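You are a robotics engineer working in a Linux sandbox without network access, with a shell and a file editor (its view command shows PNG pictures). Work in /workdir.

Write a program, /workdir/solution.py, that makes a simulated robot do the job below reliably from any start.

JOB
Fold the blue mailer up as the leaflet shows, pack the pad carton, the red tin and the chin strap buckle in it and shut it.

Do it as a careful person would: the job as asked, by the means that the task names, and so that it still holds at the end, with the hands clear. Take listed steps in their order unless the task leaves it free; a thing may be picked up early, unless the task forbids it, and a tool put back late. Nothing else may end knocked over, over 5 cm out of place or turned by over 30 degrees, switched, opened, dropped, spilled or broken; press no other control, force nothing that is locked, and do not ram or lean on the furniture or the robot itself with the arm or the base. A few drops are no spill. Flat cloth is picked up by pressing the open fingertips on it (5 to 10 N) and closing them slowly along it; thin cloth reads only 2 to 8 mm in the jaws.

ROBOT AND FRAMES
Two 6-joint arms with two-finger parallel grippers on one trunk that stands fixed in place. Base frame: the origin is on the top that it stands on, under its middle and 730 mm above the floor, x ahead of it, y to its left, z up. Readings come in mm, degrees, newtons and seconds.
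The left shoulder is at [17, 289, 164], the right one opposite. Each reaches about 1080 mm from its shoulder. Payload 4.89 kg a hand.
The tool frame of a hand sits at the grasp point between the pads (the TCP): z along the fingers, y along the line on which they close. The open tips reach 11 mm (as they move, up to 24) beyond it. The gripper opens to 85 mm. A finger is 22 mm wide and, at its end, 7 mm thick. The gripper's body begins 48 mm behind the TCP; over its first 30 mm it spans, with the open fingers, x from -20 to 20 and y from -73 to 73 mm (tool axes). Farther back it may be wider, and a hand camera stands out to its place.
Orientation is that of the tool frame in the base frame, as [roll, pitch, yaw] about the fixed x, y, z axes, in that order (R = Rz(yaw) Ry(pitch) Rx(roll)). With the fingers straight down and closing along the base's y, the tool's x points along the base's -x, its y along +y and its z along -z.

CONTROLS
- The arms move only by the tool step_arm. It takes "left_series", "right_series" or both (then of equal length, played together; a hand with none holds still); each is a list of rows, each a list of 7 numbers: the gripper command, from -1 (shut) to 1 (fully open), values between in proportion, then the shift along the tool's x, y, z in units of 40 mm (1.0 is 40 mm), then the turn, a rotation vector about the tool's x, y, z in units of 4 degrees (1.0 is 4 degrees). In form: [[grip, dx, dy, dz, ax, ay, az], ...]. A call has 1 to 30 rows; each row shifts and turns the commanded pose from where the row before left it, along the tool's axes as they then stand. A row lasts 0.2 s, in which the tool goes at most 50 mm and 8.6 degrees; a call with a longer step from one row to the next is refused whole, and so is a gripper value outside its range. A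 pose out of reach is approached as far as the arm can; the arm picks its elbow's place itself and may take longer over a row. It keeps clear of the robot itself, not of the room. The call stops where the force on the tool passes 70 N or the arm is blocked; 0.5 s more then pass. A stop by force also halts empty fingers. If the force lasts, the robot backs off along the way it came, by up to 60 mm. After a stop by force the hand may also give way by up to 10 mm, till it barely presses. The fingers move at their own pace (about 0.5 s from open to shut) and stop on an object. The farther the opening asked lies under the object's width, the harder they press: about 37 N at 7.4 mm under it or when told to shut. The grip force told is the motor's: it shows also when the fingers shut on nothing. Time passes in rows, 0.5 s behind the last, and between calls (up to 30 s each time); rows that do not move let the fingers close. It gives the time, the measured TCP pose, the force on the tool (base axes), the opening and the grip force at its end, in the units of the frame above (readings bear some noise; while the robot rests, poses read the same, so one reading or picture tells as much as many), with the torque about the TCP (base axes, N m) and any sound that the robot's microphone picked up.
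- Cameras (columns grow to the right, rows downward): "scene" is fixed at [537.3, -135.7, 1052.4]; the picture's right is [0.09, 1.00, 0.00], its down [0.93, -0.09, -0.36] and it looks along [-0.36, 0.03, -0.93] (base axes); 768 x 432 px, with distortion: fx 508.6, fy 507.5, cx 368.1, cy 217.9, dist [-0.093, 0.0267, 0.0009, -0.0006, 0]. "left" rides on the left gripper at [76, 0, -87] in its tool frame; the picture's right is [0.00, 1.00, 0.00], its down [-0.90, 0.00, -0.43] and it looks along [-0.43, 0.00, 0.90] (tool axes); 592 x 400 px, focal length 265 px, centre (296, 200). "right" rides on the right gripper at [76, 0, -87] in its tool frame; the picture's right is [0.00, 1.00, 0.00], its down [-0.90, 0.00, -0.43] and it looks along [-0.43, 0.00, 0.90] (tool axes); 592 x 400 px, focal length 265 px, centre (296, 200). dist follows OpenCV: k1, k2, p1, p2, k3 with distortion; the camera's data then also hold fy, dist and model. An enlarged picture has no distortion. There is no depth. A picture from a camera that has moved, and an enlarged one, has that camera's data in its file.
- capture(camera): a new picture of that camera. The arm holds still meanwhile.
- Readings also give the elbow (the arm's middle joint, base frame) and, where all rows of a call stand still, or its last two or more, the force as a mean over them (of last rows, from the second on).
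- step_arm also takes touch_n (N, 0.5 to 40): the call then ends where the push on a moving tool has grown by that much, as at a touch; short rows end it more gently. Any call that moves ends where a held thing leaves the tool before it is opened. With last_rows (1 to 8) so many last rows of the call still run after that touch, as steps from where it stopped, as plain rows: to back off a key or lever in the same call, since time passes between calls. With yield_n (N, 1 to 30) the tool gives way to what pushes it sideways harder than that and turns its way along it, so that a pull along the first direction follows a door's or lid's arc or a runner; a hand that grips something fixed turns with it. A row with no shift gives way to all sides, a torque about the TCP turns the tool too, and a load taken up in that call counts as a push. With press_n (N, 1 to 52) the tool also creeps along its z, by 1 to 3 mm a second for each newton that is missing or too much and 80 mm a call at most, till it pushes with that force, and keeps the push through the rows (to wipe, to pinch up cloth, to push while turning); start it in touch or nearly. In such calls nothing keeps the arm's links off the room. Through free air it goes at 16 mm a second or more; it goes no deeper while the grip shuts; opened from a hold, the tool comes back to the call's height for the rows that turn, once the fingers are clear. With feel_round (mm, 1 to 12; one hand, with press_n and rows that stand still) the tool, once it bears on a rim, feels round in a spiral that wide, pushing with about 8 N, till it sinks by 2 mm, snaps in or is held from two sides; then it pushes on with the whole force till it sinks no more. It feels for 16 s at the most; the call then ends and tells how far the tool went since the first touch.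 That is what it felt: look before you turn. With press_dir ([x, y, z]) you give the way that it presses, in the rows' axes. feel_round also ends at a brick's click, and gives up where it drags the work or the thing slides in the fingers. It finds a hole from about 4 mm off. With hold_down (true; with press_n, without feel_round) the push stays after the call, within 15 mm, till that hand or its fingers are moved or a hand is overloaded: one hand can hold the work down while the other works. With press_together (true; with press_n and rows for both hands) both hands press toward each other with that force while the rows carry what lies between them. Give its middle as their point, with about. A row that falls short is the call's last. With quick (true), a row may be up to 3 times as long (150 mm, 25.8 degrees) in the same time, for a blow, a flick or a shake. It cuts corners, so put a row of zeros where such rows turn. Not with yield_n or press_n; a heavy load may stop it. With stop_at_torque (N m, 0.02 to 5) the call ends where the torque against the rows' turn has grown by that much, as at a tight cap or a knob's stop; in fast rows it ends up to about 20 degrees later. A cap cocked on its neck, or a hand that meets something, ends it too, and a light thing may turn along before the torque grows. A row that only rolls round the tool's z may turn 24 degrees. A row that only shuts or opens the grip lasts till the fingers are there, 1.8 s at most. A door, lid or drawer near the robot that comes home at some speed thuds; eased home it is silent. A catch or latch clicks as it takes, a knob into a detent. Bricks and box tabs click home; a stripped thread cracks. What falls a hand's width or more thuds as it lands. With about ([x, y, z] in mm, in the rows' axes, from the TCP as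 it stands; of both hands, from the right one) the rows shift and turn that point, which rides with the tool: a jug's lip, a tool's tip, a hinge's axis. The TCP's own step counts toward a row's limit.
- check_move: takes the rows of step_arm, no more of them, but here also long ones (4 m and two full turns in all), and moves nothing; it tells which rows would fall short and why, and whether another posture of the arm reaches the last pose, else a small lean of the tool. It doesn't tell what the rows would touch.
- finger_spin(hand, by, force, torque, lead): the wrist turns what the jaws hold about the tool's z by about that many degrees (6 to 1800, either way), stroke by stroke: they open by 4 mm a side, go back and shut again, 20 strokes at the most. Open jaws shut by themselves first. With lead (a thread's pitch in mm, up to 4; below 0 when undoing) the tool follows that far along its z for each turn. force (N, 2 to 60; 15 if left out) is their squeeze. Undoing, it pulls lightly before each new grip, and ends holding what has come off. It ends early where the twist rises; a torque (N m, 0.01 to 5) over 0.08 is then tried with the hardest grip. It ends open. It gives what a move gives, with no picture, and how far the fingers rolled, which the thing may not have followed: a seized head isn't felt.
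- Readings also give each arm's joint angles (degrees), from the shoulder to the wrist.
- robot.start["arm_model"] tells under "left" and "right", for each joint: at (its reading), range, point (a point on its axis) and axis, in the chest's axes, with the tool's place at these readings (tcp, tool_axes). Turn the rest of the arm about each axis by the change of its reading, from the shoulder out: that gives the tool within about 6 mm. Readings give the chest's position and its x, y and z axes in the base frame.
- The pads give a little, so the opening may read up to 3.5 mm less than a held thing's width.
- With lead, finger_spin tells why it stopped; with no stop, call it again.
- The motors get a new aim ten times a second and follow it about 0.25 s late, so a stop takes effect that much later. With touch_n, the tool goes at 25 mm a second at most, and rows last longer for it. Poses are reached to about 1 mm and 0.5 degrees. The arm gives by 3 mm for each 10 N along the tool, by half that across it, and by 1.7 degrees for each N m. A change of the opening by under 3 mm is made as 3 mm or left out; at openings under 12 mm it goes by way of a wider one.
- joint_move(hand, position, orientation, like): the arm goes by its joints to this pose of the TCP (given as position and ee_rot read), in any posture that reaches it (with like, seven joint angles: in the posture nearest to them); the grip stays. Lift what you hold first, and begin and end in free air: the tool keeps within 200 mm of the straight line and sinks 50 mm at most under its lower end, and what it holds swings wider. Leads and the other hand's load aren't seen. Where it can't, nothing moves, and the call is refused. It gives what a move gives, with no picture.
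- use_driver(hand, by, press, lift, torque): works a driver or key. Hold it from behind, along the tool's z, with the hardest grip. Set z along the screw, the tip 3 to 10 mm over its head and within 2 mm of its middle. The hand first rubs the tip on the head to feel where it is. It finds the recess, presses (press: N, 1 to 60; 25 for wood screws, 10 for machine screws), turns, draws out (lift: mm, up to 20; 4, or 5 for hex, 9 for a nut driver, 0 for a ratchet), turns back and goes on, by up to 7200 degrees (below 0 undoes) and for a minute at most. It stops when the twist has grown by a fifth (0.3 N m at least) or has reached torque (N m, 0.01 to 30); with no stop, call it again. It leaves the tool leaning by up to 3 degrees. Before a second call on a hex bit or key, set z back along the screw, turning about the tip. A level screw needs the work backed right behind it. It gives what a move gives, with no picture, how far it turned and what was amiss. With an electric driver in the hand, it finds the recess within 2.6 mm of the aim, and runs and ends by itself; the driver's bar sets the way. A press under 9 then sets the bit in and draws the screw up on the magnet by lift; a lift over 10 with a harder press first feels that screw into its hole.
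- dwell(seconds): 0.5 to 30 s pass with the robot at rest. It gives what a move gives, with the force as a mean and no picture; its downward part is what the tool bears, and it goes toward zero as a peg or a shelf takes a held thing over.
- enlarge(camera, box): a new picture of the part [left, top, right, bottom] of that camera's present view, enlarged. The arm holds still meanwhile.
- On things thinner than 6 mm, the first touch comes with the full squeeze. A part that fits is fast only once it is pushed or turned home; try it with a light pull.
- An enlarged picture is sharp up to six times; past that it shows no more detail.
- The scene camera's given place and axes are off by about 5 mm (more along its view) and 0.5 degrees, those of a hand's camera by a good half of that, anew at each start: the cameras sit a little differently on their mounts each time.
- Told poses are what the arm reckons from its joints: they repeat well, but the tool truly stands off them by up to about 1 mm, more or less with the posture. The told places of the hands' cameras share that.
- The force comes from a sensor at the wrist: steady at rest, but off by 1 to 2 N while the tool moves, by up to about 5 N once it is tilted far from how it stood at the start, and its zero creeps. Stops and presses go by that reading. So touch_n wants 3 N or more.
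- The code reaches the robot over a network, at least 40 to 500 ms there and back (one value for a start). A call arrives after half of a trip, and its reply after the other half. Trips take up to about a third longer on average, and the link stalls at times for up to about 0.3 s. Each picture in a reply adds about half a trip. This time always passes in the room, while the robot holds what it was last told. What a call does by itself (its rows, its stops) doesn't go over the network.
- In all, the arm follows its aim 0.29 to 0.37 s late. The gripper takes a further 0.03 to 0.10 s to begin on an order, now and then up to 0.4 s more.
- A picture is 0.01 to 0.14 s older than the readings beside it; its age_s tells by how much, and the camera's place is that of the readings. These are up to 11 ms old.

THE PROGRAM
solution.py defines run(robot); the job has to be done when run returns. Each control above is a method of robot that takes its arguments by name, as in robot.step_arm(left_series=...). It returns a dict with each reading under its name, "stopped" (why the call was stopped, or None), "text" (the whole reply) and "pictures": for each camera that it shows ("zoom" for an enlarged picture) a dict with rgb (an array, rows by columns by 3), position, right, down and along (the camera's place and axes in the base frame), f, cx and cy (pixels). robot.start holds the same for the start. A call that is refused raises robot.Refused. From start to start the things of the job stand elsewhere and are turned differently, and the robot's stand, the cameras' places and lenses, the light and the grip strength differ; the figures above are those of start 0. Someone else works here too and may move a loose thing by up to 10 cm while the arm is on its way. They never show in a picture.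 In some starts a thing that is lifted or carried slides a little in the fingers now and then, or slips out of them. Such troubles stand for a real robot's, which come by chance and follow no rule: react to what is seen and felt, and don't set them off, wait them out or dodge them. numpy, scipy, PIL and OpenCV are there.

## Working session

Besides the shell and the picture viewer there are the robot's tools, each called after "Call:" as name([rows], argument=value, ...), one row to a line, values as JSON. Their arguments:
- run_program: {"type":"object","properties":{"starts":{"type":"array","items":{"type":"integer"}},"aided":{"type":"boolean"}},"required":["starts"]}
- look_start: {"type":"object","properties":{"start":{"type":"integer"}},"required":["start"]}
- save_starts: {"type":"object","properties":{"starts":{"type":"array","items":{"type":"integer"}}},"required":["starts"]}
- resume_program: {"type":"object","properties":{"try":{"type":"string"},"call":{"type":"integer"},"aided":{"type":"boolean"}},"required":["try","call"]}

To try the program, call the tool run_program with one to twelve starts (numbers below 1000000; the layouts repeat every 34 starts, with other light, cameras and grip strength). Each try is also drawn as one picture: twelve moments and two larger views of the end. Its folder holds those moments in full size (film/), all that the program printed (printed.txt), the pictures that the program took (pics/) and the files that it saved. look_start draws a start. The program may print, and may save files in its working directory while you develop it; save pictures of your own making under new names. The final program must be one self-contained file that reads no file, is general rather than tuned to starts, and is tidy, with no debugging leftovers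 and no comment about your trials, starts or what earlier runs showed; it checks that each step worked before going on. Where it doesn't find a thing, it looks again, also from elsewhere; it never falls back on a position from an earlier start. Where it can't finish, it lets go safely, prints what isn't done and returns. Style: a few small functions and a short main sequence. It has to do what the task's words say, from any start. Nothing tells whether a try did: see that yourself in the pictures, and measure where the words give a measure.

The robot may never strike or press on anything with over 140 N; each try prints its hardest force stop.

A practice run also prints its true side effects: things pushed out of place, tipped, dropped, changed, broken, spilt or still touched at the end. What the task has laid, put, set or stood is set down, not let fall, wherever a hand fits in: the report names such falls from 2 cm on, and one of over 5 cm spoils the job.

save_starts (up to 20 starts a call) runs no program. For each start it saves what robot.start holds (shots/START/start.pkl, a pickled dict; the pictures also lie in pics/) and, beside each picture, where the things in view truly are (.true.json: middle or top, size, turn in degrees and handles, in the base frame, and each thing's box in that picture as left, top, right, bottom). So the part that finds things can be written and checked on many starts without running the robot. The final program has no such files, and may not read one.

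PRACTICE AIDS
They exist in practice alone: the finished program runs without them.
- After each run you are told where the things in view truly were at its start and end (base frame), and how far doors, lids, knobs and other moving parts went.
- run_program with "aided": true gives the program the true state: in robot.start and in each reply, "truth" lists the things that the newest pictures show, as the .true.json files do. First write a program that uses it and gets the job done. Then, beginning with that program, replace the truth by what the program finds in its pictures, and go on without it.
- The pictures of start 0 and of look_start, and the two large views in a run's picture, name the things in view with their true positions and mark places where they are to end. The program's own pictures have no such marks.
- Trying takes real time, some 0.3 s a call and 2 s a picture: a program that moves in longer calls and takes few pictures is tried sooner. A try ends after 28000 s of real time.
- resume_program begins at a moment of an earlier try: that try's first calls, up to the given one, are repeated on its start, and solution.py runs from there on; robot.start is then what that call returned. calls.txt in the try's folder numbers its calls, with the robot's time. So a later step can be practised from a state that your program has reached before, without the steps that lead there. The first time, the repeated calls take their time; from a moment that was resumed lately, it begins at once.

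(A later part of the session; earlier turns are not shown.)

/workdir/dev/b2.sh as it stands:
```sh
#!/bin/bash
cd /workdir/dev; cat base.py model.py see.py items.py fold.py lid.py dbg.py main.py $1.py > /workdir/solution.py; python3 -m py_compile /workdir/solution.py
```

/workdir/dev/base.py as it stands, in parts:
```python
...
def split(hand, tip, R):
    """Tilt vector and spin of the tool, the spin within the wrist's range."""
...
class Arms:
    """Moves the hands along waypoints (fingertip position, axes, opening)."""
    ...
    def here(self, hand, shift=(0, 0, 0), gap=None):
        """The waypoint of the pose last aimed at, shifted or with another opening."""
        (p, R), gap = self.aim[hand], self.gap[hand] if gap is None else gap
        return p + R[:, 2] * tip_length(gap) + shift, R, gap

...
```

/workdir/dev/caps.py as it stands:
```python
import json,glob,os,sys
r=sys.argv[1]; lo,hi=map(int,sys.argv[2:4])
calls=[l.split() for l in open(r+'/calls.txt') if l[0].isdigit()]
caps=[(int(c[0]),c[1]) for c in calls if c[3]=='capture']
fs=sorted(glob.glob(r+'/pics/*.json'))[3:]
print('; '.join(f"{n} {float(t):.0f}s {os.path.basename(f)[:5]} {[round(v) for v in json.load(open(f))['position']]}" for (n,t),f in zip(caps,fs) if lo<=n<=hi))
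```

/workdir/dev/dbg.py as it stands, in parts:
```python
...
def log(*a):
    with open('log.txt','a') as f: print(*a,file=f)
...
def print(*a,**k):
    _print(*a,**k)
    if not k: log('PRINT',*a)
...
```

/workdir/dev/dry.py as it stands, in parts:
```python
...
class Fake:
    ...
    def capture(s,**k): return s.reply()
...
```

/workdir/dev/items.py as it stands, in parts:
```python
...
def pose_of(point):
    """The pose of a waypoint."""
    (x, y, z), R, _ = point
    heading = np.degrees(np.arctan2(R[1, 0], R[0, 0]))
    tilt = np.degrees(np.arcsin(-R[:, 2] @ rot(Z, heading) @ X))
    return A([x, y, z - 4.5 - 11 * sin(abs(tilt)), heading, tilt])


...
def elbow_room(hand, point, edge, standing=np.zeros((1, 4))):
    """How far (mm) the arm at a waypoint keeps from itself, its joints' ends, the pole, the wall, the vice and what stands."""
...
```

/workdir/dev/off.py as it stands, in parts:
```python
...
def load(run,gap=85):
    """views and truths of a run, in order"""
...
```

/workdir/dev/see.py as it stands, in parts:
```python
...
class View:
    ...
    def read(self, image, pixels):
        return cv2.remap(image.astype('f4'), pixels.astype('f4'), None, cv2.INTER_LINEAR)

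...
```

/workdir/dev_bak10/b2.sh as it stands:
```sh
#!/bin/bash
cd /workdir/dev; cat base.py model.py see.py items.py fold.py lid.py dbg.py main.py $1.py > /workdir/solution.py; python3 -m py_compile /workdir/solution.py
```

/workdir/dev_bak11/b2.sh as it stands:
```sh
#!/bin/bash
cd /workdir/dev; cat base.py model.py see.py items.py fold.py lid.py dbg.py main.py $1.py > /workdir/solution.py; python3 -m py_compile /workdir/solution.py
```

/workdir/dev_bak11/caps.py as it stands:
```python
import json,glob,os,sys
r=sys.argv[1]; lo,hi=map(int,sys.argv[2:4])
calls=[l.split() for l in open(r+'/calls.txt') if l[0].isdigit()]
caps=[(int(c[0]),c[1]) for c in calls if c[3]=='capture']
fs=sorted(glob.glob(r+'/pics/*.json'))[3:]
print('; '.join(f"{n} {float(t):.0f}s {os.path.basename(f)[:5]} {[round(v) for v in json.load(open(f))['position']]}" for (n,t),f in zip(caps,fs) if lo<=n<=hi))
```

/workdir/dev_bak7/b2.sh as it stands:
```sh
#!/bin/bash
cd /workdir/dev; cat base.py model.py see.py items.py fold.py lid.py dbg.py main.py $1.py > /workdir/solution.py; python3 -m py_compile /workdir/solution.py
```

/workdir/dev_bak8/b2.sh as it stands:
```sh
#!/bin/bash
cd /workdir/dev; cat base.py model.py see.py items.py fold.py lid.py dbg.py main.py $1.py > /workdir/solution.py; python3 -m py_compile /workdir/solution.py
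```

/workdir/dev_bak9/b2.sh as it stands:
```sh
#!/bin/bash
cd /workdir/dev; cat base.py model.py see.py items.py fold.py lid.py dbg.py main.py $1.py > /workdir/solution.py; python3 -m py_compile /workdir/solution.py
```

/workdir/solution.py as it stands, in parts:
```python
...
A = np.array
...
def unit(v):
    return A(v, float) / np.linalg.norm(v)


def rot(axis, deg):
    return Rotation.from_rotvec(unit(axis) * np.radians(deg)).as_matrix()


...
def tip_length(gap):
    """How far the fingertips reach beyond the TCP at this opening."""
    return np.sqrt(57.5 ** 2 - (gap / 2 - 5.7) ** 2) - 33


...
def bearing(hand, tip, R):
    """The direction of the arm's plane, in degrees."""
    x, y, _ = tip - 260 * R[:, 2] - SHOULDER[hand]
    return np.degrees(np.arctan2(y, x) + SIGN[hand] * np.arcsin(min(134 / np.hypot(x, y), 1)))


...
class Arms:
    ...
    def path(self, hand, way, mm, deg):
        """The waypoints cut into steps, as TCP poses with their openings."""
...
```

View /workdir/tmp/m474.png

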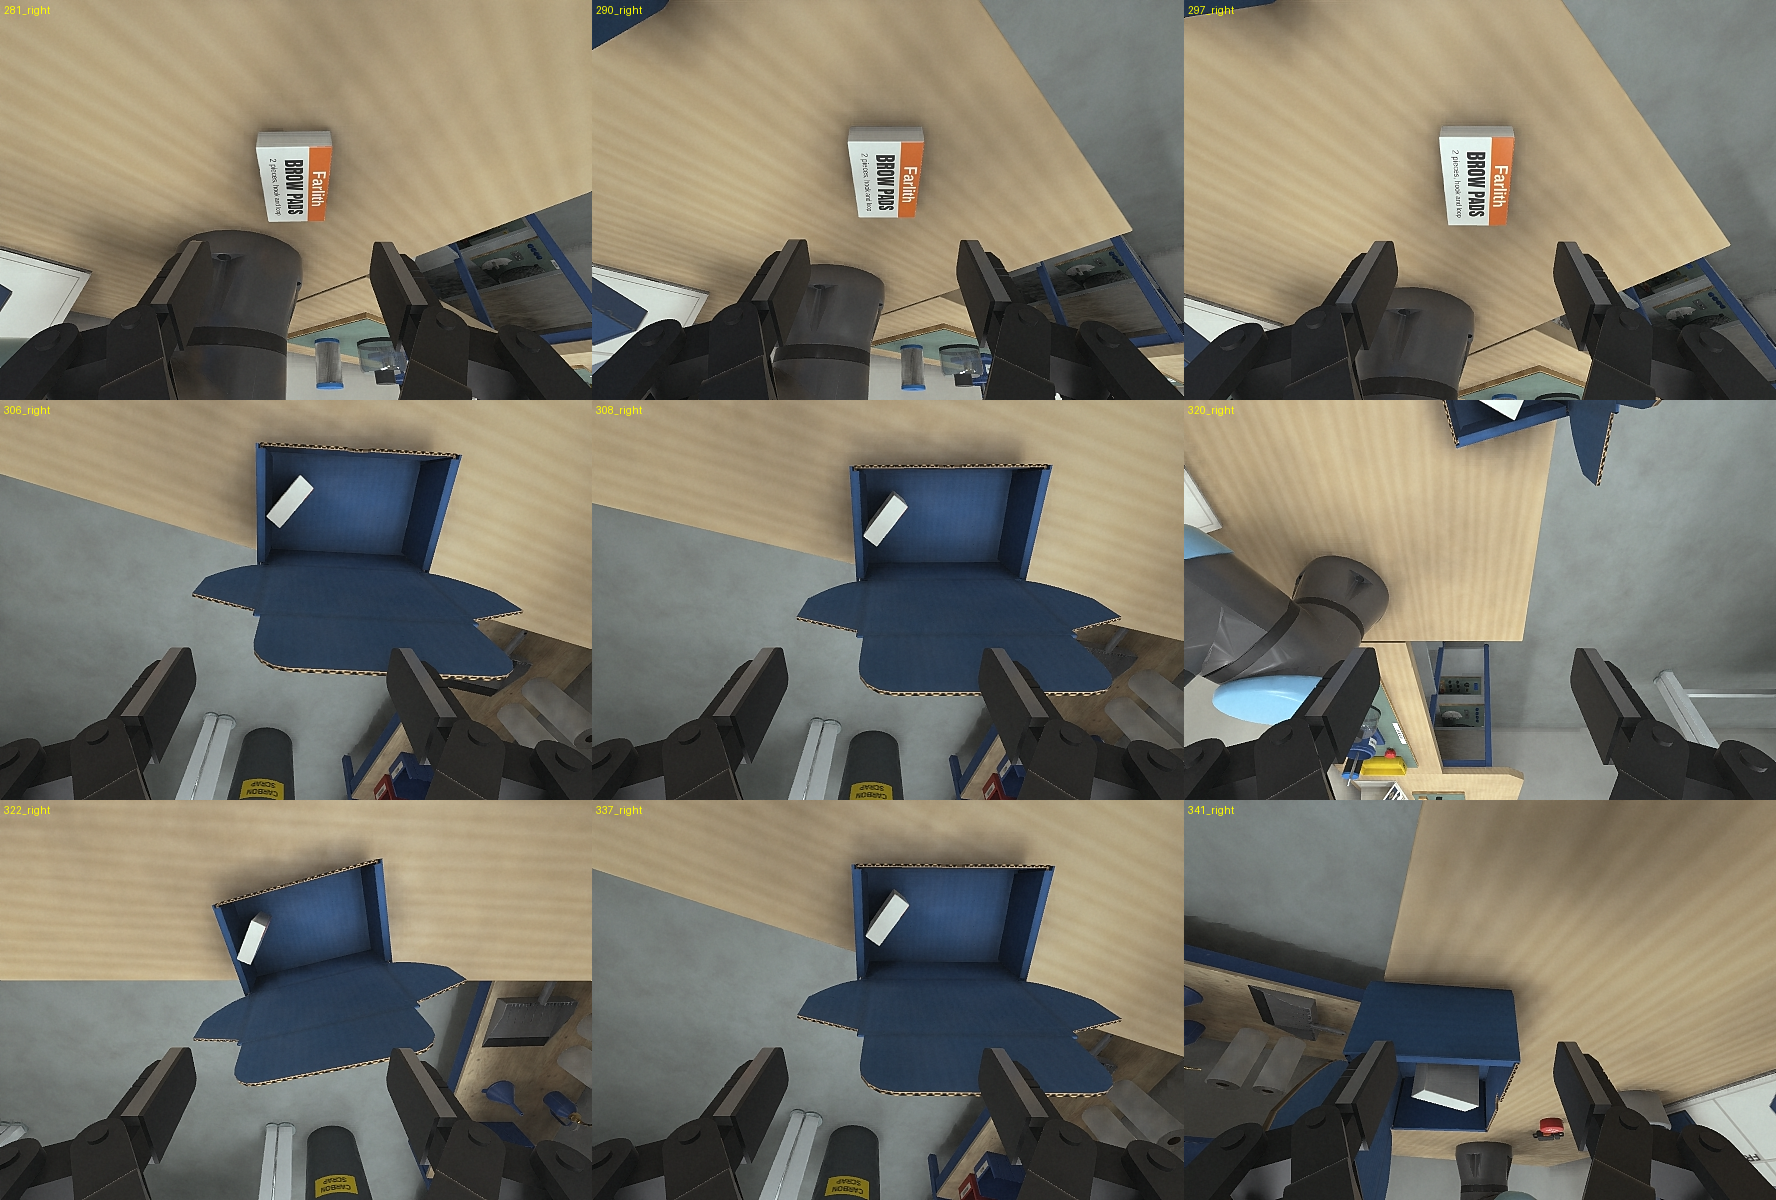

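```bash
cd /workdir && python3 dev/caps.py runs/092_start474 225 265; sed -n '240,266p' runs/092_start474/calls.txt; head -3 runs/092_start474/calls.txt; ls runs/092_start474/film; cat dev/e24.py dev/e23.py
```

```text
233 586s 274_l [258, -22, 347]; 239 602s 281_r [322, -262, 151]; 248 617s 290_r [392, -219, 153]; 254 635s 297_r [373, -236, 173]; 263 656s 306_r [291, -137, 348]; 265 658s 308_r [275, -142, 348]
240 603.7 s step_arm
241 605.9 s step_arm
242 607.9 s step_arm
243 609.8 s step_arm
244 610.8 s step_arm
245 613.2 s step_arm
246 614.8 s step_arm
247 616.9 s step_arm
248 617.0 s capture
249 624.1 s step_arm
250 625.1 s step_arm
251 627.5 s step_arm
252 628.9 s step_arm
253 635.1 s step_arm
254 635.3 s capture
255 637.0 s step_arm
256 639.2 s step_arm
257 641.2 s step_arm
258 648.5 s step_arm
259 650.7 s step_arm
260 652.5 s step_arm
261 654.1 s step_arm
262 655.5 s step_arm
263 655.7 s capture
264 657.4 s step_arm
265 657.6 s capture
266 660.6 s step_arm
1 2.9 s step_arm
2 6.5 s step_arm
3 6.7 s capture
00_0s.png
01_50s.png
02_98s.png
03_143s.png
04_209s.png
05_313s.png
06_390s.png
07_542s.png
08_747s.png
09_924s.png
10_1082s.png
11_1213s.png

def run(robot):
    robot=Spy(robot); arms=Arms(robot); arms.gap={h:0 for h in HANDS}; box=Box(); box.place((0,0),99); true_frame(arms,box)
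    box.edge=400; arms.pressed={'left','right'}
    recover(arms,box); show(arms,box,'recovered')
    fold(arms,box,raise_front,-1,{'front': 84, **pair('front ear', -9)}); show(arms,box,'done')

def raise_back(*a):
    raise SystemExit
_run=run
def run(robot):
    try: _run(robot)
    except SystemExit: pass
```

```bash
cd /workdir && cat > dev/e28.py <<'EOF'

def run(robot):
    s=robot.start
    log(s['text'][:900])
    log([ (t['name'],t['centre'],t.get('yaw'),t.get('tilt')) for t in s.get('truth',[]) if 'carton' in t['name'] or t['name']=='blue mailer'])
    for c in ('right','scene'):
        r=robot.capture(camera=c)
        log([t for t in r.get('truth',[]) if 'carton' in t['name']])
EOF
dev/b2.sh e28
```

```text
(no output)
```

Call:
resume_program(try="092_start474", call=258, aided=true)

```text
start 474: the program ran to its end; ended at 649 s after 2 calls; force stops 0; side effects: none; picture: runs/093_start474/film.png
truly, at the start (base frame, mm): blue mailer middle [287.0, -54.0, 2.0], turned 97.0 degrees; pad carton middle [216.0, -364.0, 9.0], turned -136.0 degrees; blue mailer inside top [283.0, -55.0, 3.0], turned 97.0 degrees; red tin middle [156.0, 158.0, 9.0], turned -5.0 degrees; chin strap buckle middle [2.0, 209.0, 8.0], turned -143.0 degrees; blue mailer left front ear middle [387.0, -157.0, 2.0], turned to -0.0 degrees (shut 90.0, open 0.0); blue mailer left inner wall middle [311.0, -247.0, 2.0], turned to 0.0 degrees (shut 90.0, open 0.0); blue mailer left wall top middle [307.0, -213.0, 2.0], turned to 0.0 degrees (shut 90.0, open 0.0); blue mailer left outer wall middle [303.0, -178.0, 2.0], turned to -0.0 degrees (shut 90.0, open 0.0); vice screw bar middle [430.0, 478.0, 216.0], turned to -0.0 degrees (shut 0.0, open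 200.0); blue mailer right front ear middle [358.0, 71.0, 2.0], turned to -0.0 degrees (shut 90.0, open 0.0); blue mailer front wall middle [374.0, -43.0, 2.0], turned to 0.0 degrees (shut 90.0, open 0.0); blue mailer left back ear middle [215.0, -179.0, 2.0], turned to 0.0 degrees (shut 90.0, open 0.0); vice jaw middle [430.0, 553.0, 240.0], slid to -0.0 (shut 0.0, open 80.0)
truly, at the end (base frame, mm): blue mailer middle [324.0, -64.0, 2.0], turned -73.0 degrees; pad carton middle [314.0, -136.0, 74.0], turned 18.0 degrees; blue mailer inside top [327.0, -63.0, 3.0], turned -73.0 degrees; red tin middle [43.0, 140.0, 9.0], turned -6.0 degrees; chin strap buckle middle [2.0, 209.0, 8.0], turned -143.0 degrees; blue mailer right wall top middle [350.0, -151.0, 65.0], turned to 88.4 degrees (shut 90.0, open 0.0); blue mailer right lid wing middle [410.0, -148.0, 120.0], turned to 0.9 degrees (shut 90.0, open 0.0); blue mailer right inner wall middle [349.0, -147.0, 34.0], turned to 90.9 degrees (shut 90.0, open 0.0); blue mailer right outer wall middle [351.0, -154.0, 33.0], turned to 89.6 degrees (shut 90.0, open 0.0); blue mailer lid middle [379.0, -47.0, 119.0], turned to -0.7 degrees (shut 90.0, open 0.0); blue mailer front wall middle [269.0, -81.0, 33.0], turned to 89.0 degrees (shut 90.0, open 0.0); blue mailer tuck flap middle [381.0, -47.0, 202.0], turned to -0.0 degrees (shut 90.0, open 0.0); blue mailer back wall middle [378.0, -48.0, 33.0], turned to 89.3 degrees (shut 90.0, open 0.0); blue mailer left wall top middle [297.0, 22.0, 65.0], turned to 89.5 degrees (shut 90.0, open 0.0); blue mailer left inner wall middle [298.0, 18.0, 34.0], turned to 89.9 degrees (shut 90.0, open 0.0); blue mailer left front ear middle [266.0, 12.0, 32.0], turned to 89.5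 degrees (shut 90.0, open 0.0)
truly, parts that move: blue mailer left front ear turns from 90 (shut) to 0 (open) degrees: -0 at the start, -23.9 to 144.7 on the way, 89.5 at the end; blue mailer left inner wall turns from 90 (shut) to 0 (open) degrees: 0 at the start, 0 to 109.6 on the way, 89.9 at the end; blue mailer left wall top turns from 90 (shut) to 0 (open) degrees: 0 at the start, -0.8 to 99.5 on the way, 89.5 at the end; blue mailer left outer wall turns from 90 (shut) to 0 (open) degrees: -0 at the start, -0 to 90.4 on the way, 89.6 at the end; vice screw bar turns from 0 (shut) to 200 (open) degrees: -0 at the start, -0 to -0 on the way, -0 at the end; blue mailer right front ear turns from 90 (shut) to 0 (open) degrees: -0 at the start, -23.9 to 144.2 on the way, 89.5 at the end; blue mailer front wall turns from 90 (shut) to 0 (open) degrees: 0 at the start, 0 to 145.1 on the way, 89 at the end; blue mailer left back ear turns from 90 (shut) to 0 (open) degrees: 0 at the start, -44.3 to 146.9 on the way, 89.5 at the end
```

```bash
cd /workdir && cp tmp/final_v5.py solution.py; d=$(ls -d runs/* | tail -1); echo $d; cat $d/log.txt | cut -c1-700; ls $d/pics
```

```text
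runs/093_start474
t: 648.5
left_position: [460.2, 300.3, 273.6]
left_ee_rot: [180.0, 0.1, -179.7]
left_contact_force: [0.9, -0.2, 0.7]
left_wrist_torque: [0.03, 0.14, 0.01]
left_finger_gap: 0.0
left_finger_force: 33.4
left_joint angles: [-2.1, -12.4, 0.0, 111.7, 99.4, 90.0, -1.8]
left_elbow: [-31.0, 410.0, 579.0]
right_position: [311.2, -136.5, 131.9]
right_ee_rot: [-179.6, 15.2, -162.2]
right_contact_force: [0.1, -0.8, -0.5]
right_wrist_torque: [0.13, -0.01, 0.0]
right_finger_gap: 42.8
right_finger_force: 0.0
right_joint angles: [30.2, -15.5, 0.0, 142.1, 141.4, 93.6, 11.9]
right_elbow: [-42.1, -470.9, 573.9]
right joints allow a turn about the tool's z of: [160.0, -180.0]
chest position: [0.0, -0.1, 164.2]
chest axes: [[1.0, 0.0, 0.0], [0.0, 1.0, 0.0], [0.0, 0.0, 1.0]]
stopped in row 30 (right hand): the held thing left the tool; the commanded pose is now the measured one
[('blue mailer', [324.0, -64.0, 2.0], -73.0, 0), ('pad carton', [314.0, -136.0, 74.0], 18.0, 2)]
[{'name': 'pad carton', 'centre': [314.0, -136.0, 74.0], 'size': [80.0, 48.0, 17.0], 'yaw': 18.0, 'tilt': 2, 'foot_top_z': [64.0, 83.0]}]
[{'name': 'pad carton', 'centre': [314.0, -136.0, 74.0], 'size': [80.0, 48.0, 17.0], 'yaw': 18.0, 'tilt': 2, 'foot_top_z': [64.0, 83.0]}]
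303_right.json
303_right.png
304_scene.json
304_scene.png
```

```bash
cd /workdir && python3 - <<'EOF'
import glob,re
n=0
for f in sorted(glob.glob('runs/*/log.txt')):
    L=open(f).read().split('\n'); step=''; full=any('== packing the chin' in l for l in L); n+=full
    for i,l in enumerate(L):
        if l.startswith('=='): step=l
        if 'STOP' in l and 'left the tool' in l and ('packing' in step or 'clearing' in step):
            print(f.split('/')[1],step,l.strip()[:50])
            for m in L[i+1:i+9]:
                if 'MOVED' in m or 'HEARD' in m or 'in box' in m: print('      ',m.strip()[:150])
print(n)
EOF
```

```text
046_start74 == packing the red tin STOP 271 stopped in row 10 (left hand): the held t
       in box at [-291.7  -24.1] 71.28402956523445
       MOVED 283 red tin [161.0, 206.0, 9.0] -11.0 -> [162.0, 205.0, 15.0] -11.0 0
       MOVED 284 red tin [162.0, 205.0, 15.0] -11.0 -> [197.0, 101.0, 131.0] 161.0 0
       MOVED 285 red tin [197.0, 101.0, 131.0] 161.0 -> [289.0, -33.0, 43.0] -173.0 0
052_start22 == packing the chin strap buckle STOP 306 stopped in row 13 (left hand): the held t
       HEARD 306 thud
       in box at [-217.6  -28.8] 125.76449696236045
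053_start17 == packing the chin strap buckle STOP 307 stopped in row 26 (left hand): the held t
       HEARD 307 thud
       in box at [-185.5  -17.6] -133.10270293997428
058_start58 == packing the red tin STOP 274 stopped in row 19 (left hand): the held t
       in box at [-260.1   39.9] 71.87801470759115
066_start240 == packing the chin strap buckle STOP 293 stopped in row 19 (left hand): the held t
       HEARD 293 thud
       in box at [-203.1  -18. ] -133.0785205494094
066_start271 == packing the chin strap buckle STOP 322 stopped in row 15 (left hand): the held t
       HEARD 322 thud
       in box at [-203.9  -27.7] -159.6090737243232
068_start303 == packing the pad carton STOP 333 stopped in row 26 (right hand): the held 
       in box at [ 19.4 -10.9] 88.84412213019289
       MOVED 365 red tin [247.0, 260.0, 14.0] -152.0 -> [260.0, 111.0, 129.0] 2.0 0
66
```

```bash
cd /workdir && cat dev/model.py; python3 dev/caps.py runs/092_start473 1 400 | tr ';' '\n' | awk 'NR>8' | tr '\n' ';' | cut -c1-3000
```

```text
def blank():
    """The flat mailer's panels as name: (parent, outline); an outline's last side is its crease."""
    both = lambda half: half + [(-u, v) for u, v in half[::-1]]
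    panels = {'base': (None, both([(93.3, -56.5), (93.3, 56.5)])),
              'front': ('base', both([(-90, -56.5), (-90, -119)])),
              'back': ('base', both([(90, 56.5), (90, 118.7)])),
              'lid': ('back', both([(82.4, 118.7), (82.4, 229.5)])),
              'tuck': ('lid', both([(78, 229.5), (78, 264), (75, 275), (67, 283), (56, 286)]))}
    ear = [(90, 60), (143, 60), (143, 99.5), (118, 114.5), (90, 116)]
    wing = [(82.4 + p, 118.7 + s) for p, s in ((0, 3), (15, 8), (30, 19), (42, 33), (54, 50), (54, 84.5), (0, 103.5))]
    for side in (-1, 1):
        half = {'front ear': ('front', [(u, -v) for u, v in ear[::-1]]), 'back ear': ('back', ear), 'wing': ('lid', wing),
                'outer': ('base', [(93.3, -58), (156.3, -58), (156.3, 58), (93.3, 58)]),
                'ridge': (('outer', side), [(156.3, -54), (163.2, -54), (163.2, 54), (156.3, 54)]),
                'inner': (('ridge', side), [(163.2, -54), (225, -51), (225, 51), (163.2, 54)])}
        panels.update({(name, side): (parent, [(side * u, v) for u, v in outline[::side]]) for name, (parent, outline) in half.items()})
    return {name: (parent, A([(u, v, 1.5) for u, v in outline])) for name, (parent, outline) in panels.items()}


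def slab(outline):
    """A panel as a solid: its planes' normals and offsets, and which of them are blue rather than cut."""
    ends = np.roll(outline, -1, 0)
    normals = A([unit(np.cross(side, Z)) for side in ends - outline])
    beside = ((outline + ends) / 2 + normals)[:, :2]
    joined = [any(cv2.pointPolygonTest(o[:, :2].astype('f4'), tuple(p), False) > 0 for _, o in PANELS.values()) for p in beside]
    return np.vstack([normals, Z, -Z]), A([*np.sum(normals * outline, 1), 3, 0]), A(joined + [True, True])


def rims():
    """Points along the sides of both faces of all panels, with the side's direction and the panel's number."""
    found = []
    for number, (_, outline) in enumerate(PANELS.values()):
        for a, b in zip(outline, np.roll(outline, -1, 0)):
            n = int(np.linalg.norm(b - a) / 7)
            found += [[*a + (b - a) * (i + .5) / n + face * Z, *unit(b - a), number] for i in range(n) for face in (-1.5, 1.5)]
    found = A(found)
    return found[:, :3], found[:, 3:6], found[:, 6].astype(int)


PANELS = blank()
SLABS = [slab(outline) for _, outline in PANELS.values()]
RIM, ALONG, OWNER = rims()
EARS, ROLL = ('front ear', 'back ear'), ('outer', 'ridge', 'inner')


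def parts(names, side, angle):
    return {(name, side): angle for name in names}


def pair(name, angle):
    return {(name, side): angle for side in (-1, 1)}


def frames(centre, yaw, angles):
    """The panels' turns and shifts from the flat blank's frame to the base frame."""
    out = {None: (rot(Z, yaw), A([centre[0], centre[1], 0.]))}
    for name, (parent, outline) in PANELS.items():
        R, t = out[parent]
        turn = rot(outline[-1] - outline[0], -angles.get(name, 0))
        out[name] = R @ turn, t + R @ (outline[0] - turn @ outline[0])
    return [A([out[name][i] for name in PANELS]) for i in (0, 1)]


def outlines(centre, yaw, angles):
    return [outline @ R.T + t for (_, outline), R, t in zip(PANELS.values(), *frames(centre, yaw, angles))]


def rim_points(box, shift=0, angles=None):
    Rs, ts = frames(box.c, box.yaw, angles or box.angles)
    return np.einsum('nij,nj->ni', Rs[OWNER], RIM + shift) + ts[OWNER]
 23 62s 030_l [438, 120, 174]; 32 78s 042_l [352, 323, 174]; 37 93s 049_l [94, 16, 175]; 46 108s 060_l [30, 68, 178]; 52 127s 069_r [344, -240, 348]; 80 192s 104_r [345, -241, 346]; 90 218s 116_r [295, -135, 346]; 114 297s 145_r [296, -133, 346]; 120 310s 152_r [293, -134, 347]; 142 366s 176_r [292, -135, 347]; 147 378s 182_l [254, -22, 348]; 169 435s 206_l [256, -20, 348]; 180 464s 218_r [296, -133, 348]; 187 479s 226_r [296, -134, 347]; 210 534s 251_r [297, -134, 348]; 221 562s 263_l [257, -20, 340]; 244 619s 288_l [258, -20, 346]; 249 631s 293_r [316, -528, 212]; 258 649s 303_r [337, -348, 213]; 263 663s 308_r [304, -186, 172]; 278 695s 324_r [298, -133, 348]; 284 712s 330_l [362, 303, 173]; 295 741s 342_l [362, 304, 173]; 302 762s 350_l [452, 322, 174]; 308 776s 356_r [297, -135, 347]; 311 784s 359_l [302, 35, 379]; 313 788s 361_l [246, 4,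 379]; 315 791s 363_l [272, 80, 379]; 317 795s 365_l [513, 192, 403]; 319 799s 367_r [303, -118, 382]; 321 803s 370_r [246, -86, 382]; 323 807s 372_r [272, -162, 382]; 325 810s 374_r [515, -273, 403]; 331 834s 380_l [452, 322, 173]; 337 847s 387_r [297, -135, 347]; 340 854s 390_l [301, 35, 380]; 342 858s 392_l [245, 4, 380]; 344 862s 394_l [271, 81, 380]; 346 865s 396_l [512, 192, 404]; 348 869s 398_r [303, -116, 382]; 350 874s 400_r [247, -86, 383]; 352 877s 402_r [273, -162, 383]; 354 881s 404_r [515, -273, 404]; 359 899s 410_l [238, 200, 174]; 374 930s 425_l [257, -22, 348]; 378 938s 429_l [29, 68, 176]; 389 961s 441_l [257, -20, 348]; 398 981s 450_l [306, 28, 347];
```

```bash
cd /workdir && sed -n '279,306p;326,336p' runs/092_start473/calls.txt | awk '{printf "%s@%s%s ", $1,$2,($4=="capture"?"C":"")}'; python3 - <<'EOF'
from PIL import Image,ImageDraw
n=['000_scene','030_left','042_left','330_left','342_left','350_left','359_left','365_left','410_left']
W=Image.new('RGB',(592*3,400*3))
for i,k in enumerate(n):
    im=Image.open(f'/workdir/runs/092_start473/pics/{k}.png').convert('RGB'); im.thumbnail((592,400)); ImageDraw.Draw(im).text((4,4),k,fill='yellow'); W.paste(im,(i%3*592,i//3*400))
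W.resize((1480,1000)).save('/workdir/tmp/m473.png')
EOF
```

```text
279@698.4 280@701.7 281@703.1 282@710.0 283@711.4 284@711.6C 285@713.2 286@715.5 287@717.5 288@720.0 289@726.8 290@728.0 291@730.8 292@732.3 293@739.1 294@740.6 295@740.8C 296@747.8 297@749.1 298@752.0 299@753.5 300@760.3 301@762.1 302@762.4C 303@764.7 304@767.1 305@768.6 306@773.8 326@816.8 327@823.4 328@824.9 329@831.7 330@833.6 331@833.8C 332@835.3 333@837.7 334@839.1 335@844.4 336@846.6 
```

View /workdir/tmp/m473.png

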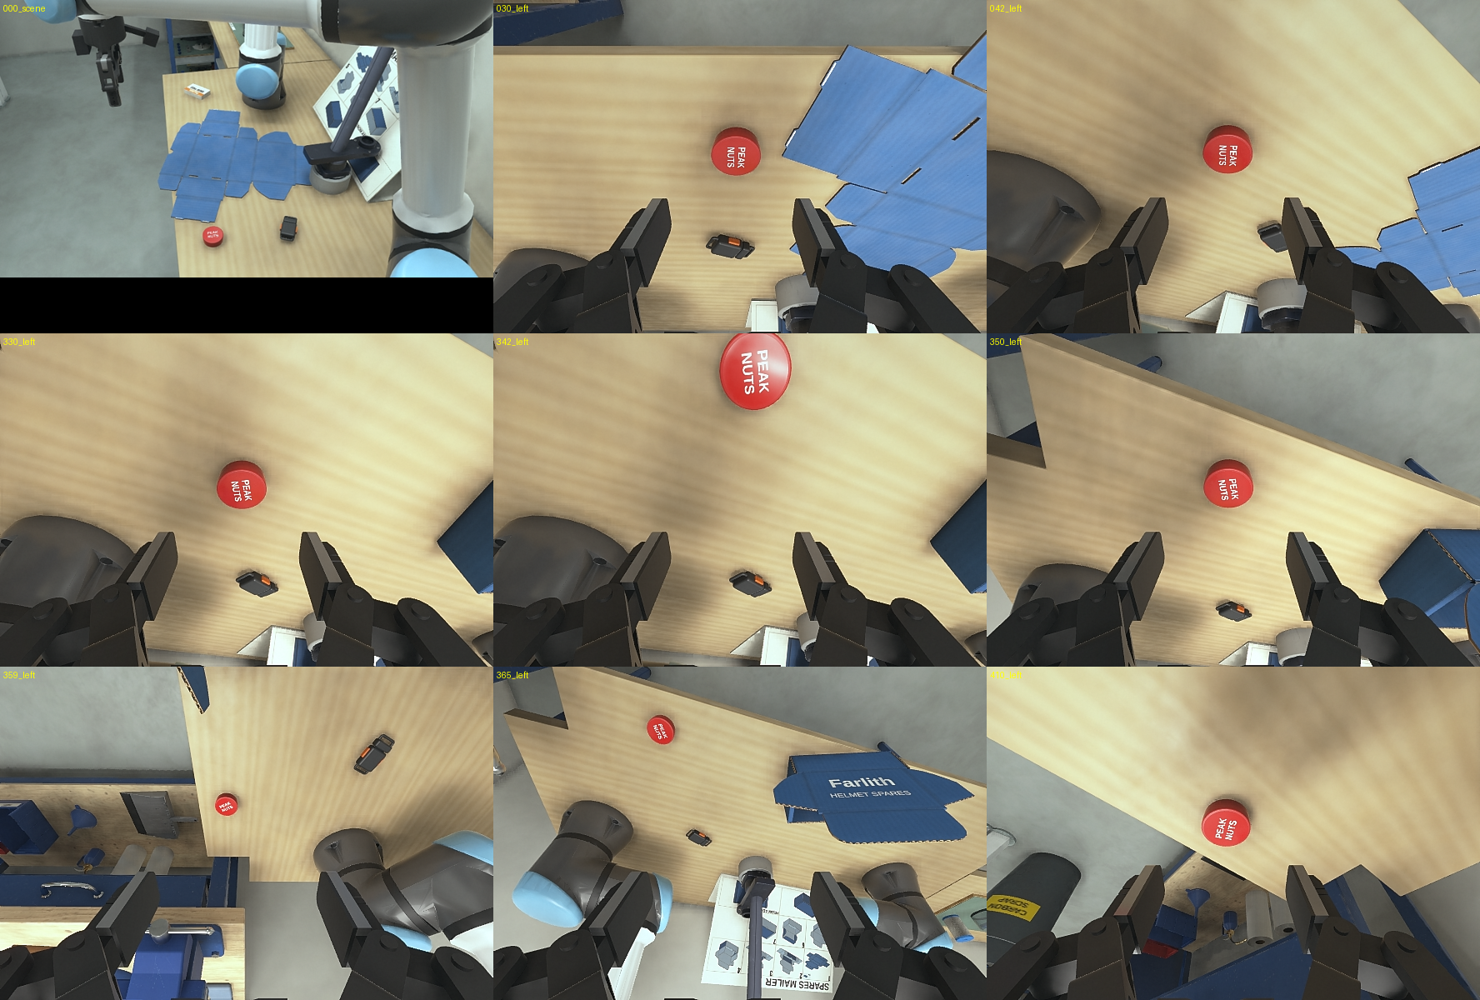

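```bash
cd /workdir && cat > dev/e28.py <<'EOF'

def run(robot):
    s=robot.start
    log([l for l in s['text'].split('\n') if l.startswith(('left','stopped'))])
    arms=Arms(robot); log(elbow_room('left',arms.here('left'),400), pose_of(arms.here('left')))
    for c in ('left','scene'):
        r=robot.capture(camera=c)
        log([(t['name'],t['centre'],t.get('size')) for t in r.get('truth',[]) if 'mailer' not in t['name']])
    robot.enlarge(camera='scene',box=[300,100,768,432])
EOF
dev/b2.sh e28
```

```text
(no output)
```

Call:
resume_program(try="092_start473", call=303, aided=true)

```text
start 473: the program ran to its end; ended at 766 s after 3 calls; force stops 0; side effects: none; picture: runs/094_start473/film.png
truly, at the start (base frame, mm): blue mailer middle [280.0, -154.0, 2.0], turned 71.0 degrees; pad carton middle [280.0, -492.0, 9.0], turned -48.0 degrees; blue mailer inside top [276.0, -152.0, 3.0], turned 71.0 degrees; red tin middle [316.0, 119.0, 9.0], turned 178.0 degrees; chin strap buckle middle [149.0, 129.0, 8.0], turned -116.0 degrees; blue mailer right front ear middle [399.0, -74.0, 2.0], turned to -0.0 degrees (shut 90.0, open 0.0); blue mailer right wall top middle [333.0, -3.0, 2.0], turned to 0.0 degrees (shut 90.0, open 0.0); blue mailer right outer wall middle [321.0, -36.0, 2.0], turned to -0.0 degrees (shut 90.0, open 0.0); blue mailer right inner wall middle [344.0, 30.0, 2.0], turned to 0.0 degrees (shut 90.0, open 0.0); blue mailer front wall middle [362.0, -183.0, 2.0], turned to 0.0 degrees (shut 90.0, open 0.0); blue mailer right back ear middle [236.0, -16.0, 2.0], turned to 0.0 degrees (shut 90.0, open 0.0); blue mailer left front ear middle [323.0, -291.0, 2.0], turned to -0.0 degrees (shut 90.0, open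 0.0); blue mailer back wall middle [196.0, -124.0, 2.0], turned to -0.0 degrees (shut 90.0, open 0.0); blue mailer left outer wall middle [238.0, -272.0, 2.0], turned to -0.0 degrees (shut 90.0, open 0.0); blue mailer right lid wing middle [150.0, 4.0, 2.0], turned to 0.0 degrees (shut 90.0, open 0.0)
truly, at the end (base frame, mm): blue mailer middle [325.0, -60.0, 2.0], turned -72.0 degrees; pad carton middle [340.0, -111.0, 12.0], turned 20.0 degrees; blue mailer inside top [329.0, -59.0, 3.0], turned -72.0 degrees; red tin middle [338.0, 280.0, 9.0], turned -153.0 degrees; chin strap buckle middle [85.0, 180.0, 8.0], turned -116.0 degrees; blue mailer left lid wing middle [348.0, 58.0, 120.0], turned to -0.1 degrees (shut 90.0, open 0.0); blue mailer right lid wing middle [414.0, -142.0, 120.0], turned to 0.4 degrees (shut 90.0, open 0.0); blue mailer left wall top middle [297.0, 25.0, 65.0], turned to 88.4 degrees (shut 90.0, open 0.0); blue mailer left outer wall middle [296.0, 28.0, 33.0], turned to 89.6 degrees (shut 90.0, open 0.0); blue mailer right wall top middle [353.0, -146.0, 65.0], turned to 87.4 degrees (shut 90.0, open 0.0); blue mailer tuck flap middle [383.0, -41.0, 202.0], turned to -0.0 degrees (shut 90.0, open 0.0); blue mailer right outer wall middle [354.0, -149.0, 33.0], turned to 89.6 degrees (shut 90.0, open 0.0); blue mailer right inner wall middle [352.0, -143.0, 34.0], turned to 91.9 degrees (shut 90.0, open 0.0); blue mailer right front ear middle [323.0, -156.0, 32.0], turned to 89.5 degrees (shut 90.0, open 0.0); blue mailer lid middle [381.0, -42.0, 119.0], turned to -0.9 degrees (shut 90.0, open 0.0); blue mailer back wall middle [379.0, -43.0, 33.0], turned to 89.3 degrees (shut 90.0, open 0.0)
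truly, parts that move: blue mailer right front ear turns from 90 (shut) to 0 (open) degrees: -0 at the start, -26.9 to 144.2 on the way, 89.5 at the end; blue mailer right wall top turns from 90 (shut) to 0 (open) degrees: 0 at the start, 0 to 98.8 on the way, 87.4 at the end; blue mailer right outer wall turns from 90 (shut) to 0 (open) degrees: -0 at the start, -0 to 90.4 on the way, 89.6 at the end; blue mailer right inner wall turns from 90 (shut) to 0 (open) degrees: 0 at the start, 0 to 109.9 on the way, 91.9 at the end; blue mailer front wall turns from 90 (shut) to 0 (open) degrees: 0 at the start, 0 to 146.2 on the way, 89.1 at the end; blue mailer right back ear turns from 90 (shut) to 0 (open) degrees: 0 at the start, -40.7 to 146.6 on the way, 89.5 at the end; blue mailer left front ear turns from 90 (shut) to 0 (open) degrees: -0 at the start, -26.9 to 145.2 on the way, 89.5 at the end; blue mailer back wall turns from 90 (shut) to 0 (open) degrees: -0 at the start, -0 to 151.2 on the way, 89.3 at the end
```

```bash
cd /workdir && cp tmp/final_v5.py solution.py; d=$(ls -d runs/* | tail -1); echo $d; cat $d/log.txt | cut -c1-900; ls $d/pics
```

```text
runs/094_start473
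['left_position: [349.2, 285.4, 95.0]', 'left_ee_rot: [179.8, 14.9, 20.2]', 'left_contact_force: [1.1, 0.1, -0.2]', 'left_wrist_torque: [-0.05, 0.17, 0.02]', 'left_finger_gap: 68.2', 'left_finger_force: 0.0', 'left_joint angles: [-3.6, -10.3, 0.0, 136.0, 111.5, 85.6, -163.9]', 'left_elbow: [-15.0, 408.1, 582.1]', "left joints allow a turn about the tool's z of: [10.0, -340.0]", 'stopped in row 3 (left hand): the arm was blocked (forearm on something outside); the commanded pose is now the measured one']
18.142116151288974 [345.1 283.8  71.2  20.2  14.9]
[('pad carton', [340.0, -111.0, 12.0], [80.0, 48.0, 17.0]), ('red tin', [338.0, 280.0, 9.0], [44.0, 44.0, 17.0]), ('chin strap buckle', [85.0, 180.0, 8.0], [67.0, 37.0, 16.0])]
[('pad carton', [340.0, -111.0, 12.0], [80.0, 48.0, 17.0]), ('red tin', [338.0, 280.0, 9.0], [44.0, 44.0, 17.0]), ('chin strap buckle', [85.0, 180.0, 8.0], [67.0, 37.0, 16.0])]
353_left.json
353_left.png
354_scene.json
354_scene.png
355_zoom.json
355_zoom.png
```

```bash
cd /workdir && python3 - <<'EOF'
from PIL import Image
d='/workdir/runs/094_start473/'
import glob
print(glob.glob(d+'film/*'))
a=Image.open(d+'pics/354_scene.png').convert('RGB'); b=Image.open(d+'pics/355_zoom.png').convert('RGB'); c=Image.open('/workdir/runs/092_start473/pics/359_left.png').convert('RGB')
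print(a.size,b.size)
W=Image.new('RGB',(1536,864)); W.paste(a,(0,0)); b.thumbnail((768,600)); W.paste(b,(768,0)); W.paste(c,(0,440)); W.save('/workdir/tmp/m473b.png')
EOF
grep -h -o '"name": "vice[^}]*}' shots/*/pics/*.true.json 2>/dev/null | sed 's/"box": [^]]*]//' | cut -c1-210 | sort | uniq -c | sort -rn | head -12
```

```text
['/workdir/runs/094_start473/film/05_186s.png', '/workdir/runs/094_start473/film/01_30s.png', '/workdir/runs/094_start473/film/11_766s.png', '/workdir/runs/094_start473/film/08_441s.png', '/workdir/runs/094_start473/film/04_134s.png', '/workdir/runs/094_start473/film/00_0s.png', '/workdir/runs/094_start473/film/10_760s.png', '/workdir/runs/094_start473/film/03_105s.png', '/workdir/runs/094_start473/film/06_238s.png', '/workdir/runs/094_start473/film/02_78s.png', '/workdir/runs/094_start473/film/09_553s.png', '/workdir/runs/094_start473/film/07_350s.png']
(768, 432) (768, 435)
     14 "name": "vice screw bar", "centre": [380.0, 528.0, 216.0], "handles": [[380.0, 526.0, 216.0]], "moves": "turns", "axis": [0.0, 1.0, 0.0], "pivot": [380.0, 544.0, 216.0], "now": -0.0, "shut_open": [0.0, 200.0]}
     13 "name": "vice screw bar", "centre": [430.0, 478.0, 216.0], "handles": [[430.0, 476.0, 216.0]], "moves": "turns", "axis": [0.0, 1.0, 0.0], "pivot": [430.0, 494.0, 216.0], "now": -0.0, "shut_open": [0.0, 200.0], 
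     12 "name": "vice jaw", "centre": [380.0, 602.0, 240.0], "moves": "slides", "axis": [0.0, -1.0, 0.0], "now": -0.0, "shut_open": [0.0, 80.0]}
     11 "name": "vice screw bar", "centre": [430.0, 478.0, 216.0], "handles": [[430.0, 476.0, 216.0]], "moves": "turns", "axis": [0.0, 1.0, 0.0], "pivot": [430.0, 494.0, 216.0], "now": -0.0, "shut_open": [0.0, 200.0]}
     10 "name": "vice screw bar", "centre": [380.0, 528.0, 216.0], "handles": [[380.0, 526.0, 216.0]], "moves": "turns", "axis": [0.0, 1.0, 0.0], "pivot": [380.0, 544.0, 216.0], "now": -0.0, "shut_open": [0.0, 200.0], 
      9 "name": "vice jaw", "centre": [380.0, 602.0, 240.0], "moves": "slides", "axis": [0.0, -1.0, 0.0], "now": -0.0, "shut_open": [0.0, 80.0], }
      8 "name": "vice jaw", "centre": [430.0, 552.0, 240.0], "moves": "slides", "axis": [0.0, -1.0, 0.0], "now": -0.0, "shut_open": [0.0, 80.0], }
      7 "name": "vice jaw", "centre": [430.0, 552.0, 240.0], "moves": "slides", "axis": [0.0, -1.0, 0.0], "now": -0.0, "shut_open": [0.0, 80.0]}
      6 "name": "vice screw bar", "centre": [430.0, 428.0, 216.0], "handles": [[430.0, 426.0, 216.0]], "moves": "turns", "axis": [0.0, 1.0, 0.0], "pivot": [430.0, 444.0, 216.0], "now": -0.0, "shut_open": [0.0, 200.0]}
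      6 "name": "vice screw bar", "centre": [380.0, 428.0, 216.0], "handles": [[380.0, 426.0, 216.0]], "moves": "turns", "axis": [0.0, 1.0, 0.0], "pivot": [380.0, 444.0, 216.0], "now": -0.0, "shut_open": [0.0, 200.0]}
      4 "name": "vice jaw", "centre": [430.0, 553.0, 240.0], "moves": "slides", "axis": [0.0, -1.0, 0.0], "now": -0.0, "shut_open": [0.0, 80.0]}
      3 "name": "vice screw bar", "centre": [430.0, 428.0, 216.0], "handles": [[430.0, 426.0, 216.0]], "moves": "turns", "axis": [0.0, 1.0, 0.0], "pivot": [430.0, 444.0, 216.0], "now": -0.0, "shut_open": [0.0, 200.0], 
```

View /workdir/tmp/m473b.png

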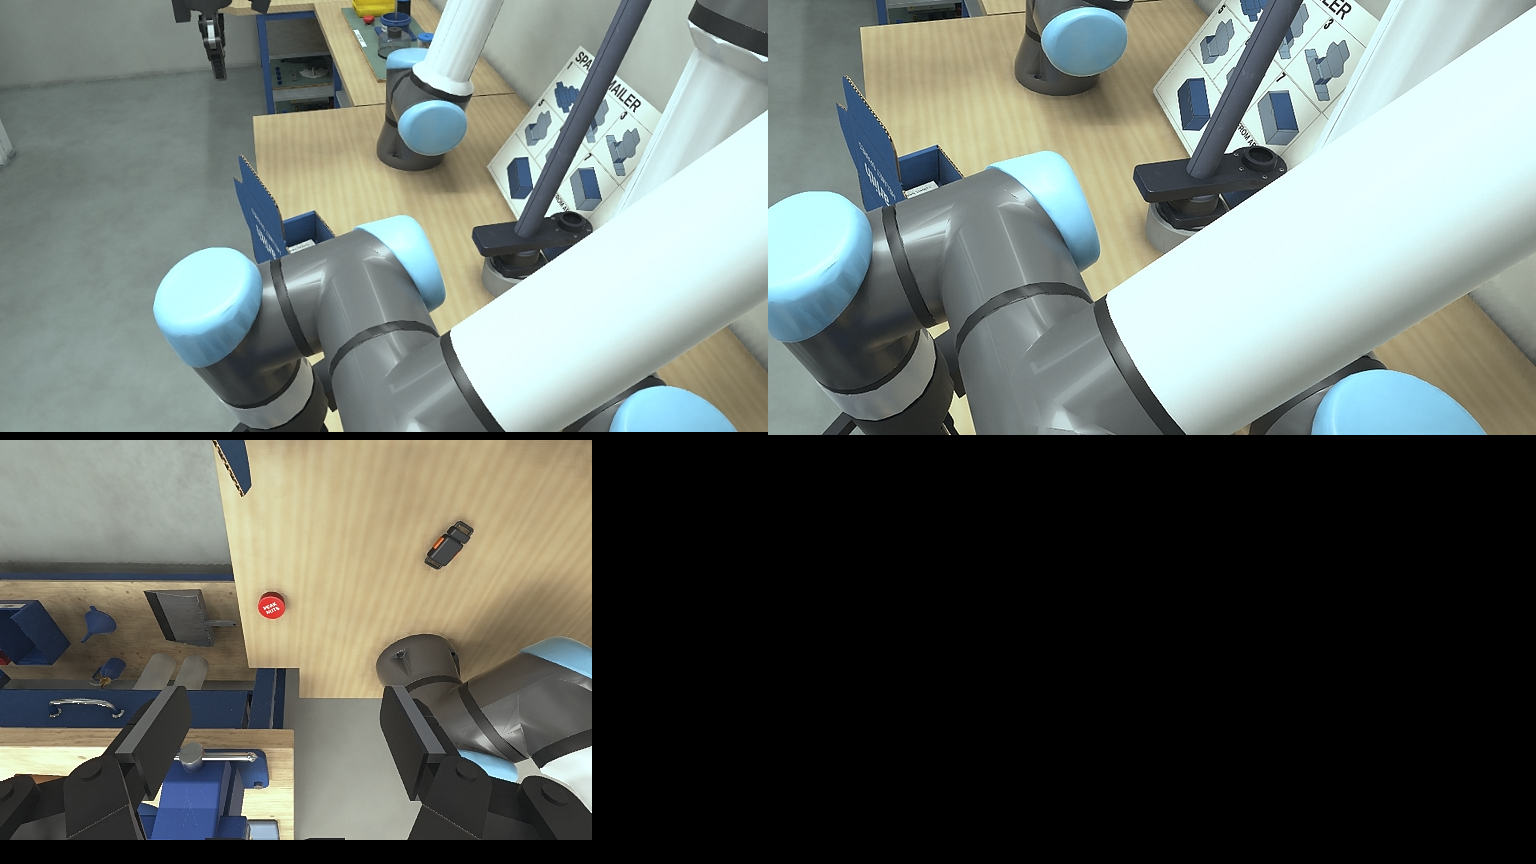

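```bash
cd /workdir && python3 - <<'EOF'
import json,numpy as np,glob
from PIL import Image
def ray(f,u,v,z):
    p=json.load(open(f)); d=np.array(p['along'])+np.array(p['right'])*(u-p['cx'])/p['f']+np.array(p['down'])*(v-p['cy'])/p['f']; e=np.array(p['position']); return (e+d*(z-e[2])/d[2]).round()
f='runs/092_start473/pics/359_left.json'
print(json.load(open(f)).keys())
print('bar hub',ray(f,192,316,216),'bar end',ray(f,255,318,216))
for z in (250,270,290): print(z,ray(f,160,330,z),ray(f,243,328,z))
import sys; sys.path[:0]=['.']
import solution as S
from solution import *
R=Rotation.from_euler('xyz',[179.8,14.9,20.2],degrees=True).as_matrix(); tip=A([349.2,285.4,95])+R[:,2]*tip_length(68)
wrist=tip-260*R[:,2]; ahead=rot(Z,bearing('left',tip,R))@X; across=np.cross(ahead,Z); link=unit(np.cross(across,R[:,2]))
print('wrist',wrist.round(),'w1',(wrist-100*link).round(),'across',across.round(2),[(wrist-100*link-k*across).round() for k in (70,134,162)])
# vice per layout
V={}
for t in glob.glob('shots/*/pics/*.true.json'):
    s=int(t.split('/')[1].replace('start',''))%34
    J=json.load(open(t)); J=J if isinstance(J,list) else J.get('things',[])
    for o in J:
        if o['name']=='vice screw bar': V[s]=o['centre'][:2]
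print(sorted(V.items())); print([l for l in range(34) if l not in V])
W=Image.new('RGB',(592*2,400)); 
for i,k in enumerate(['004_left','359_left']): W.paste(Image.open(f'runs/092_start473/pics/{k}.png').convert('RGB'),(592*i,0))
W.resize((1776,600)).save('tmp/v.png')
EOF
```

```text
dict_keys(['position', 'right', 'down', 'along', 'f', 'cx', 'cy', 'age_s'])
bar hub [437. 378. 216.] bar end [355. 382. 216.]
250 [453. 340. 250.] [359. 334. 250.]
270 [430. 293. 270.] [351. 288. 270.]
290 [407. 246. 290.] [342. 242. 290.]
wrist [408. 308. 330.] w1 [311. 302. 354.] across [ 0.06 -1.    0.  ] [array([306., 371., 354.]), array([302., 435., 354.]), array([301., 463., 354.])]
[(0, [380.0, 428.0]), (1, [380.0, 528.0]), (2, [430.0, 478.0]), (3, [380.0, 528.0]), (4, [430.0, 478.0]), (6, [380.0, 528.0]), (8, [430.0, 478.0]), (10, [430.0, 428.0]), (11, [380.0, 428.0]), (12, [380.0, 478.0]), (13, [430.0, 478.0]), (14, [430.0, 478.0]), (16, [430.0, 378.0]), (18, [380.0, 428.0]), (19, [430.0, 478.0]), (20, [380.0, 528.0]), (21, [380.0, 528.0]), (22, [380.0, 528.0]), (23, [430.0, 428.0]), (25, [430.0, 478.0]), (28, [430.0, 528.0]), (29, [380.0, 528.0]), (30, [380.0, 528.0]), (32, [430.0, 478.0]), (33, [430.0, 428.0])]
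[5, 7, 9, 15, 17, 24, 26, 27, 31]
```

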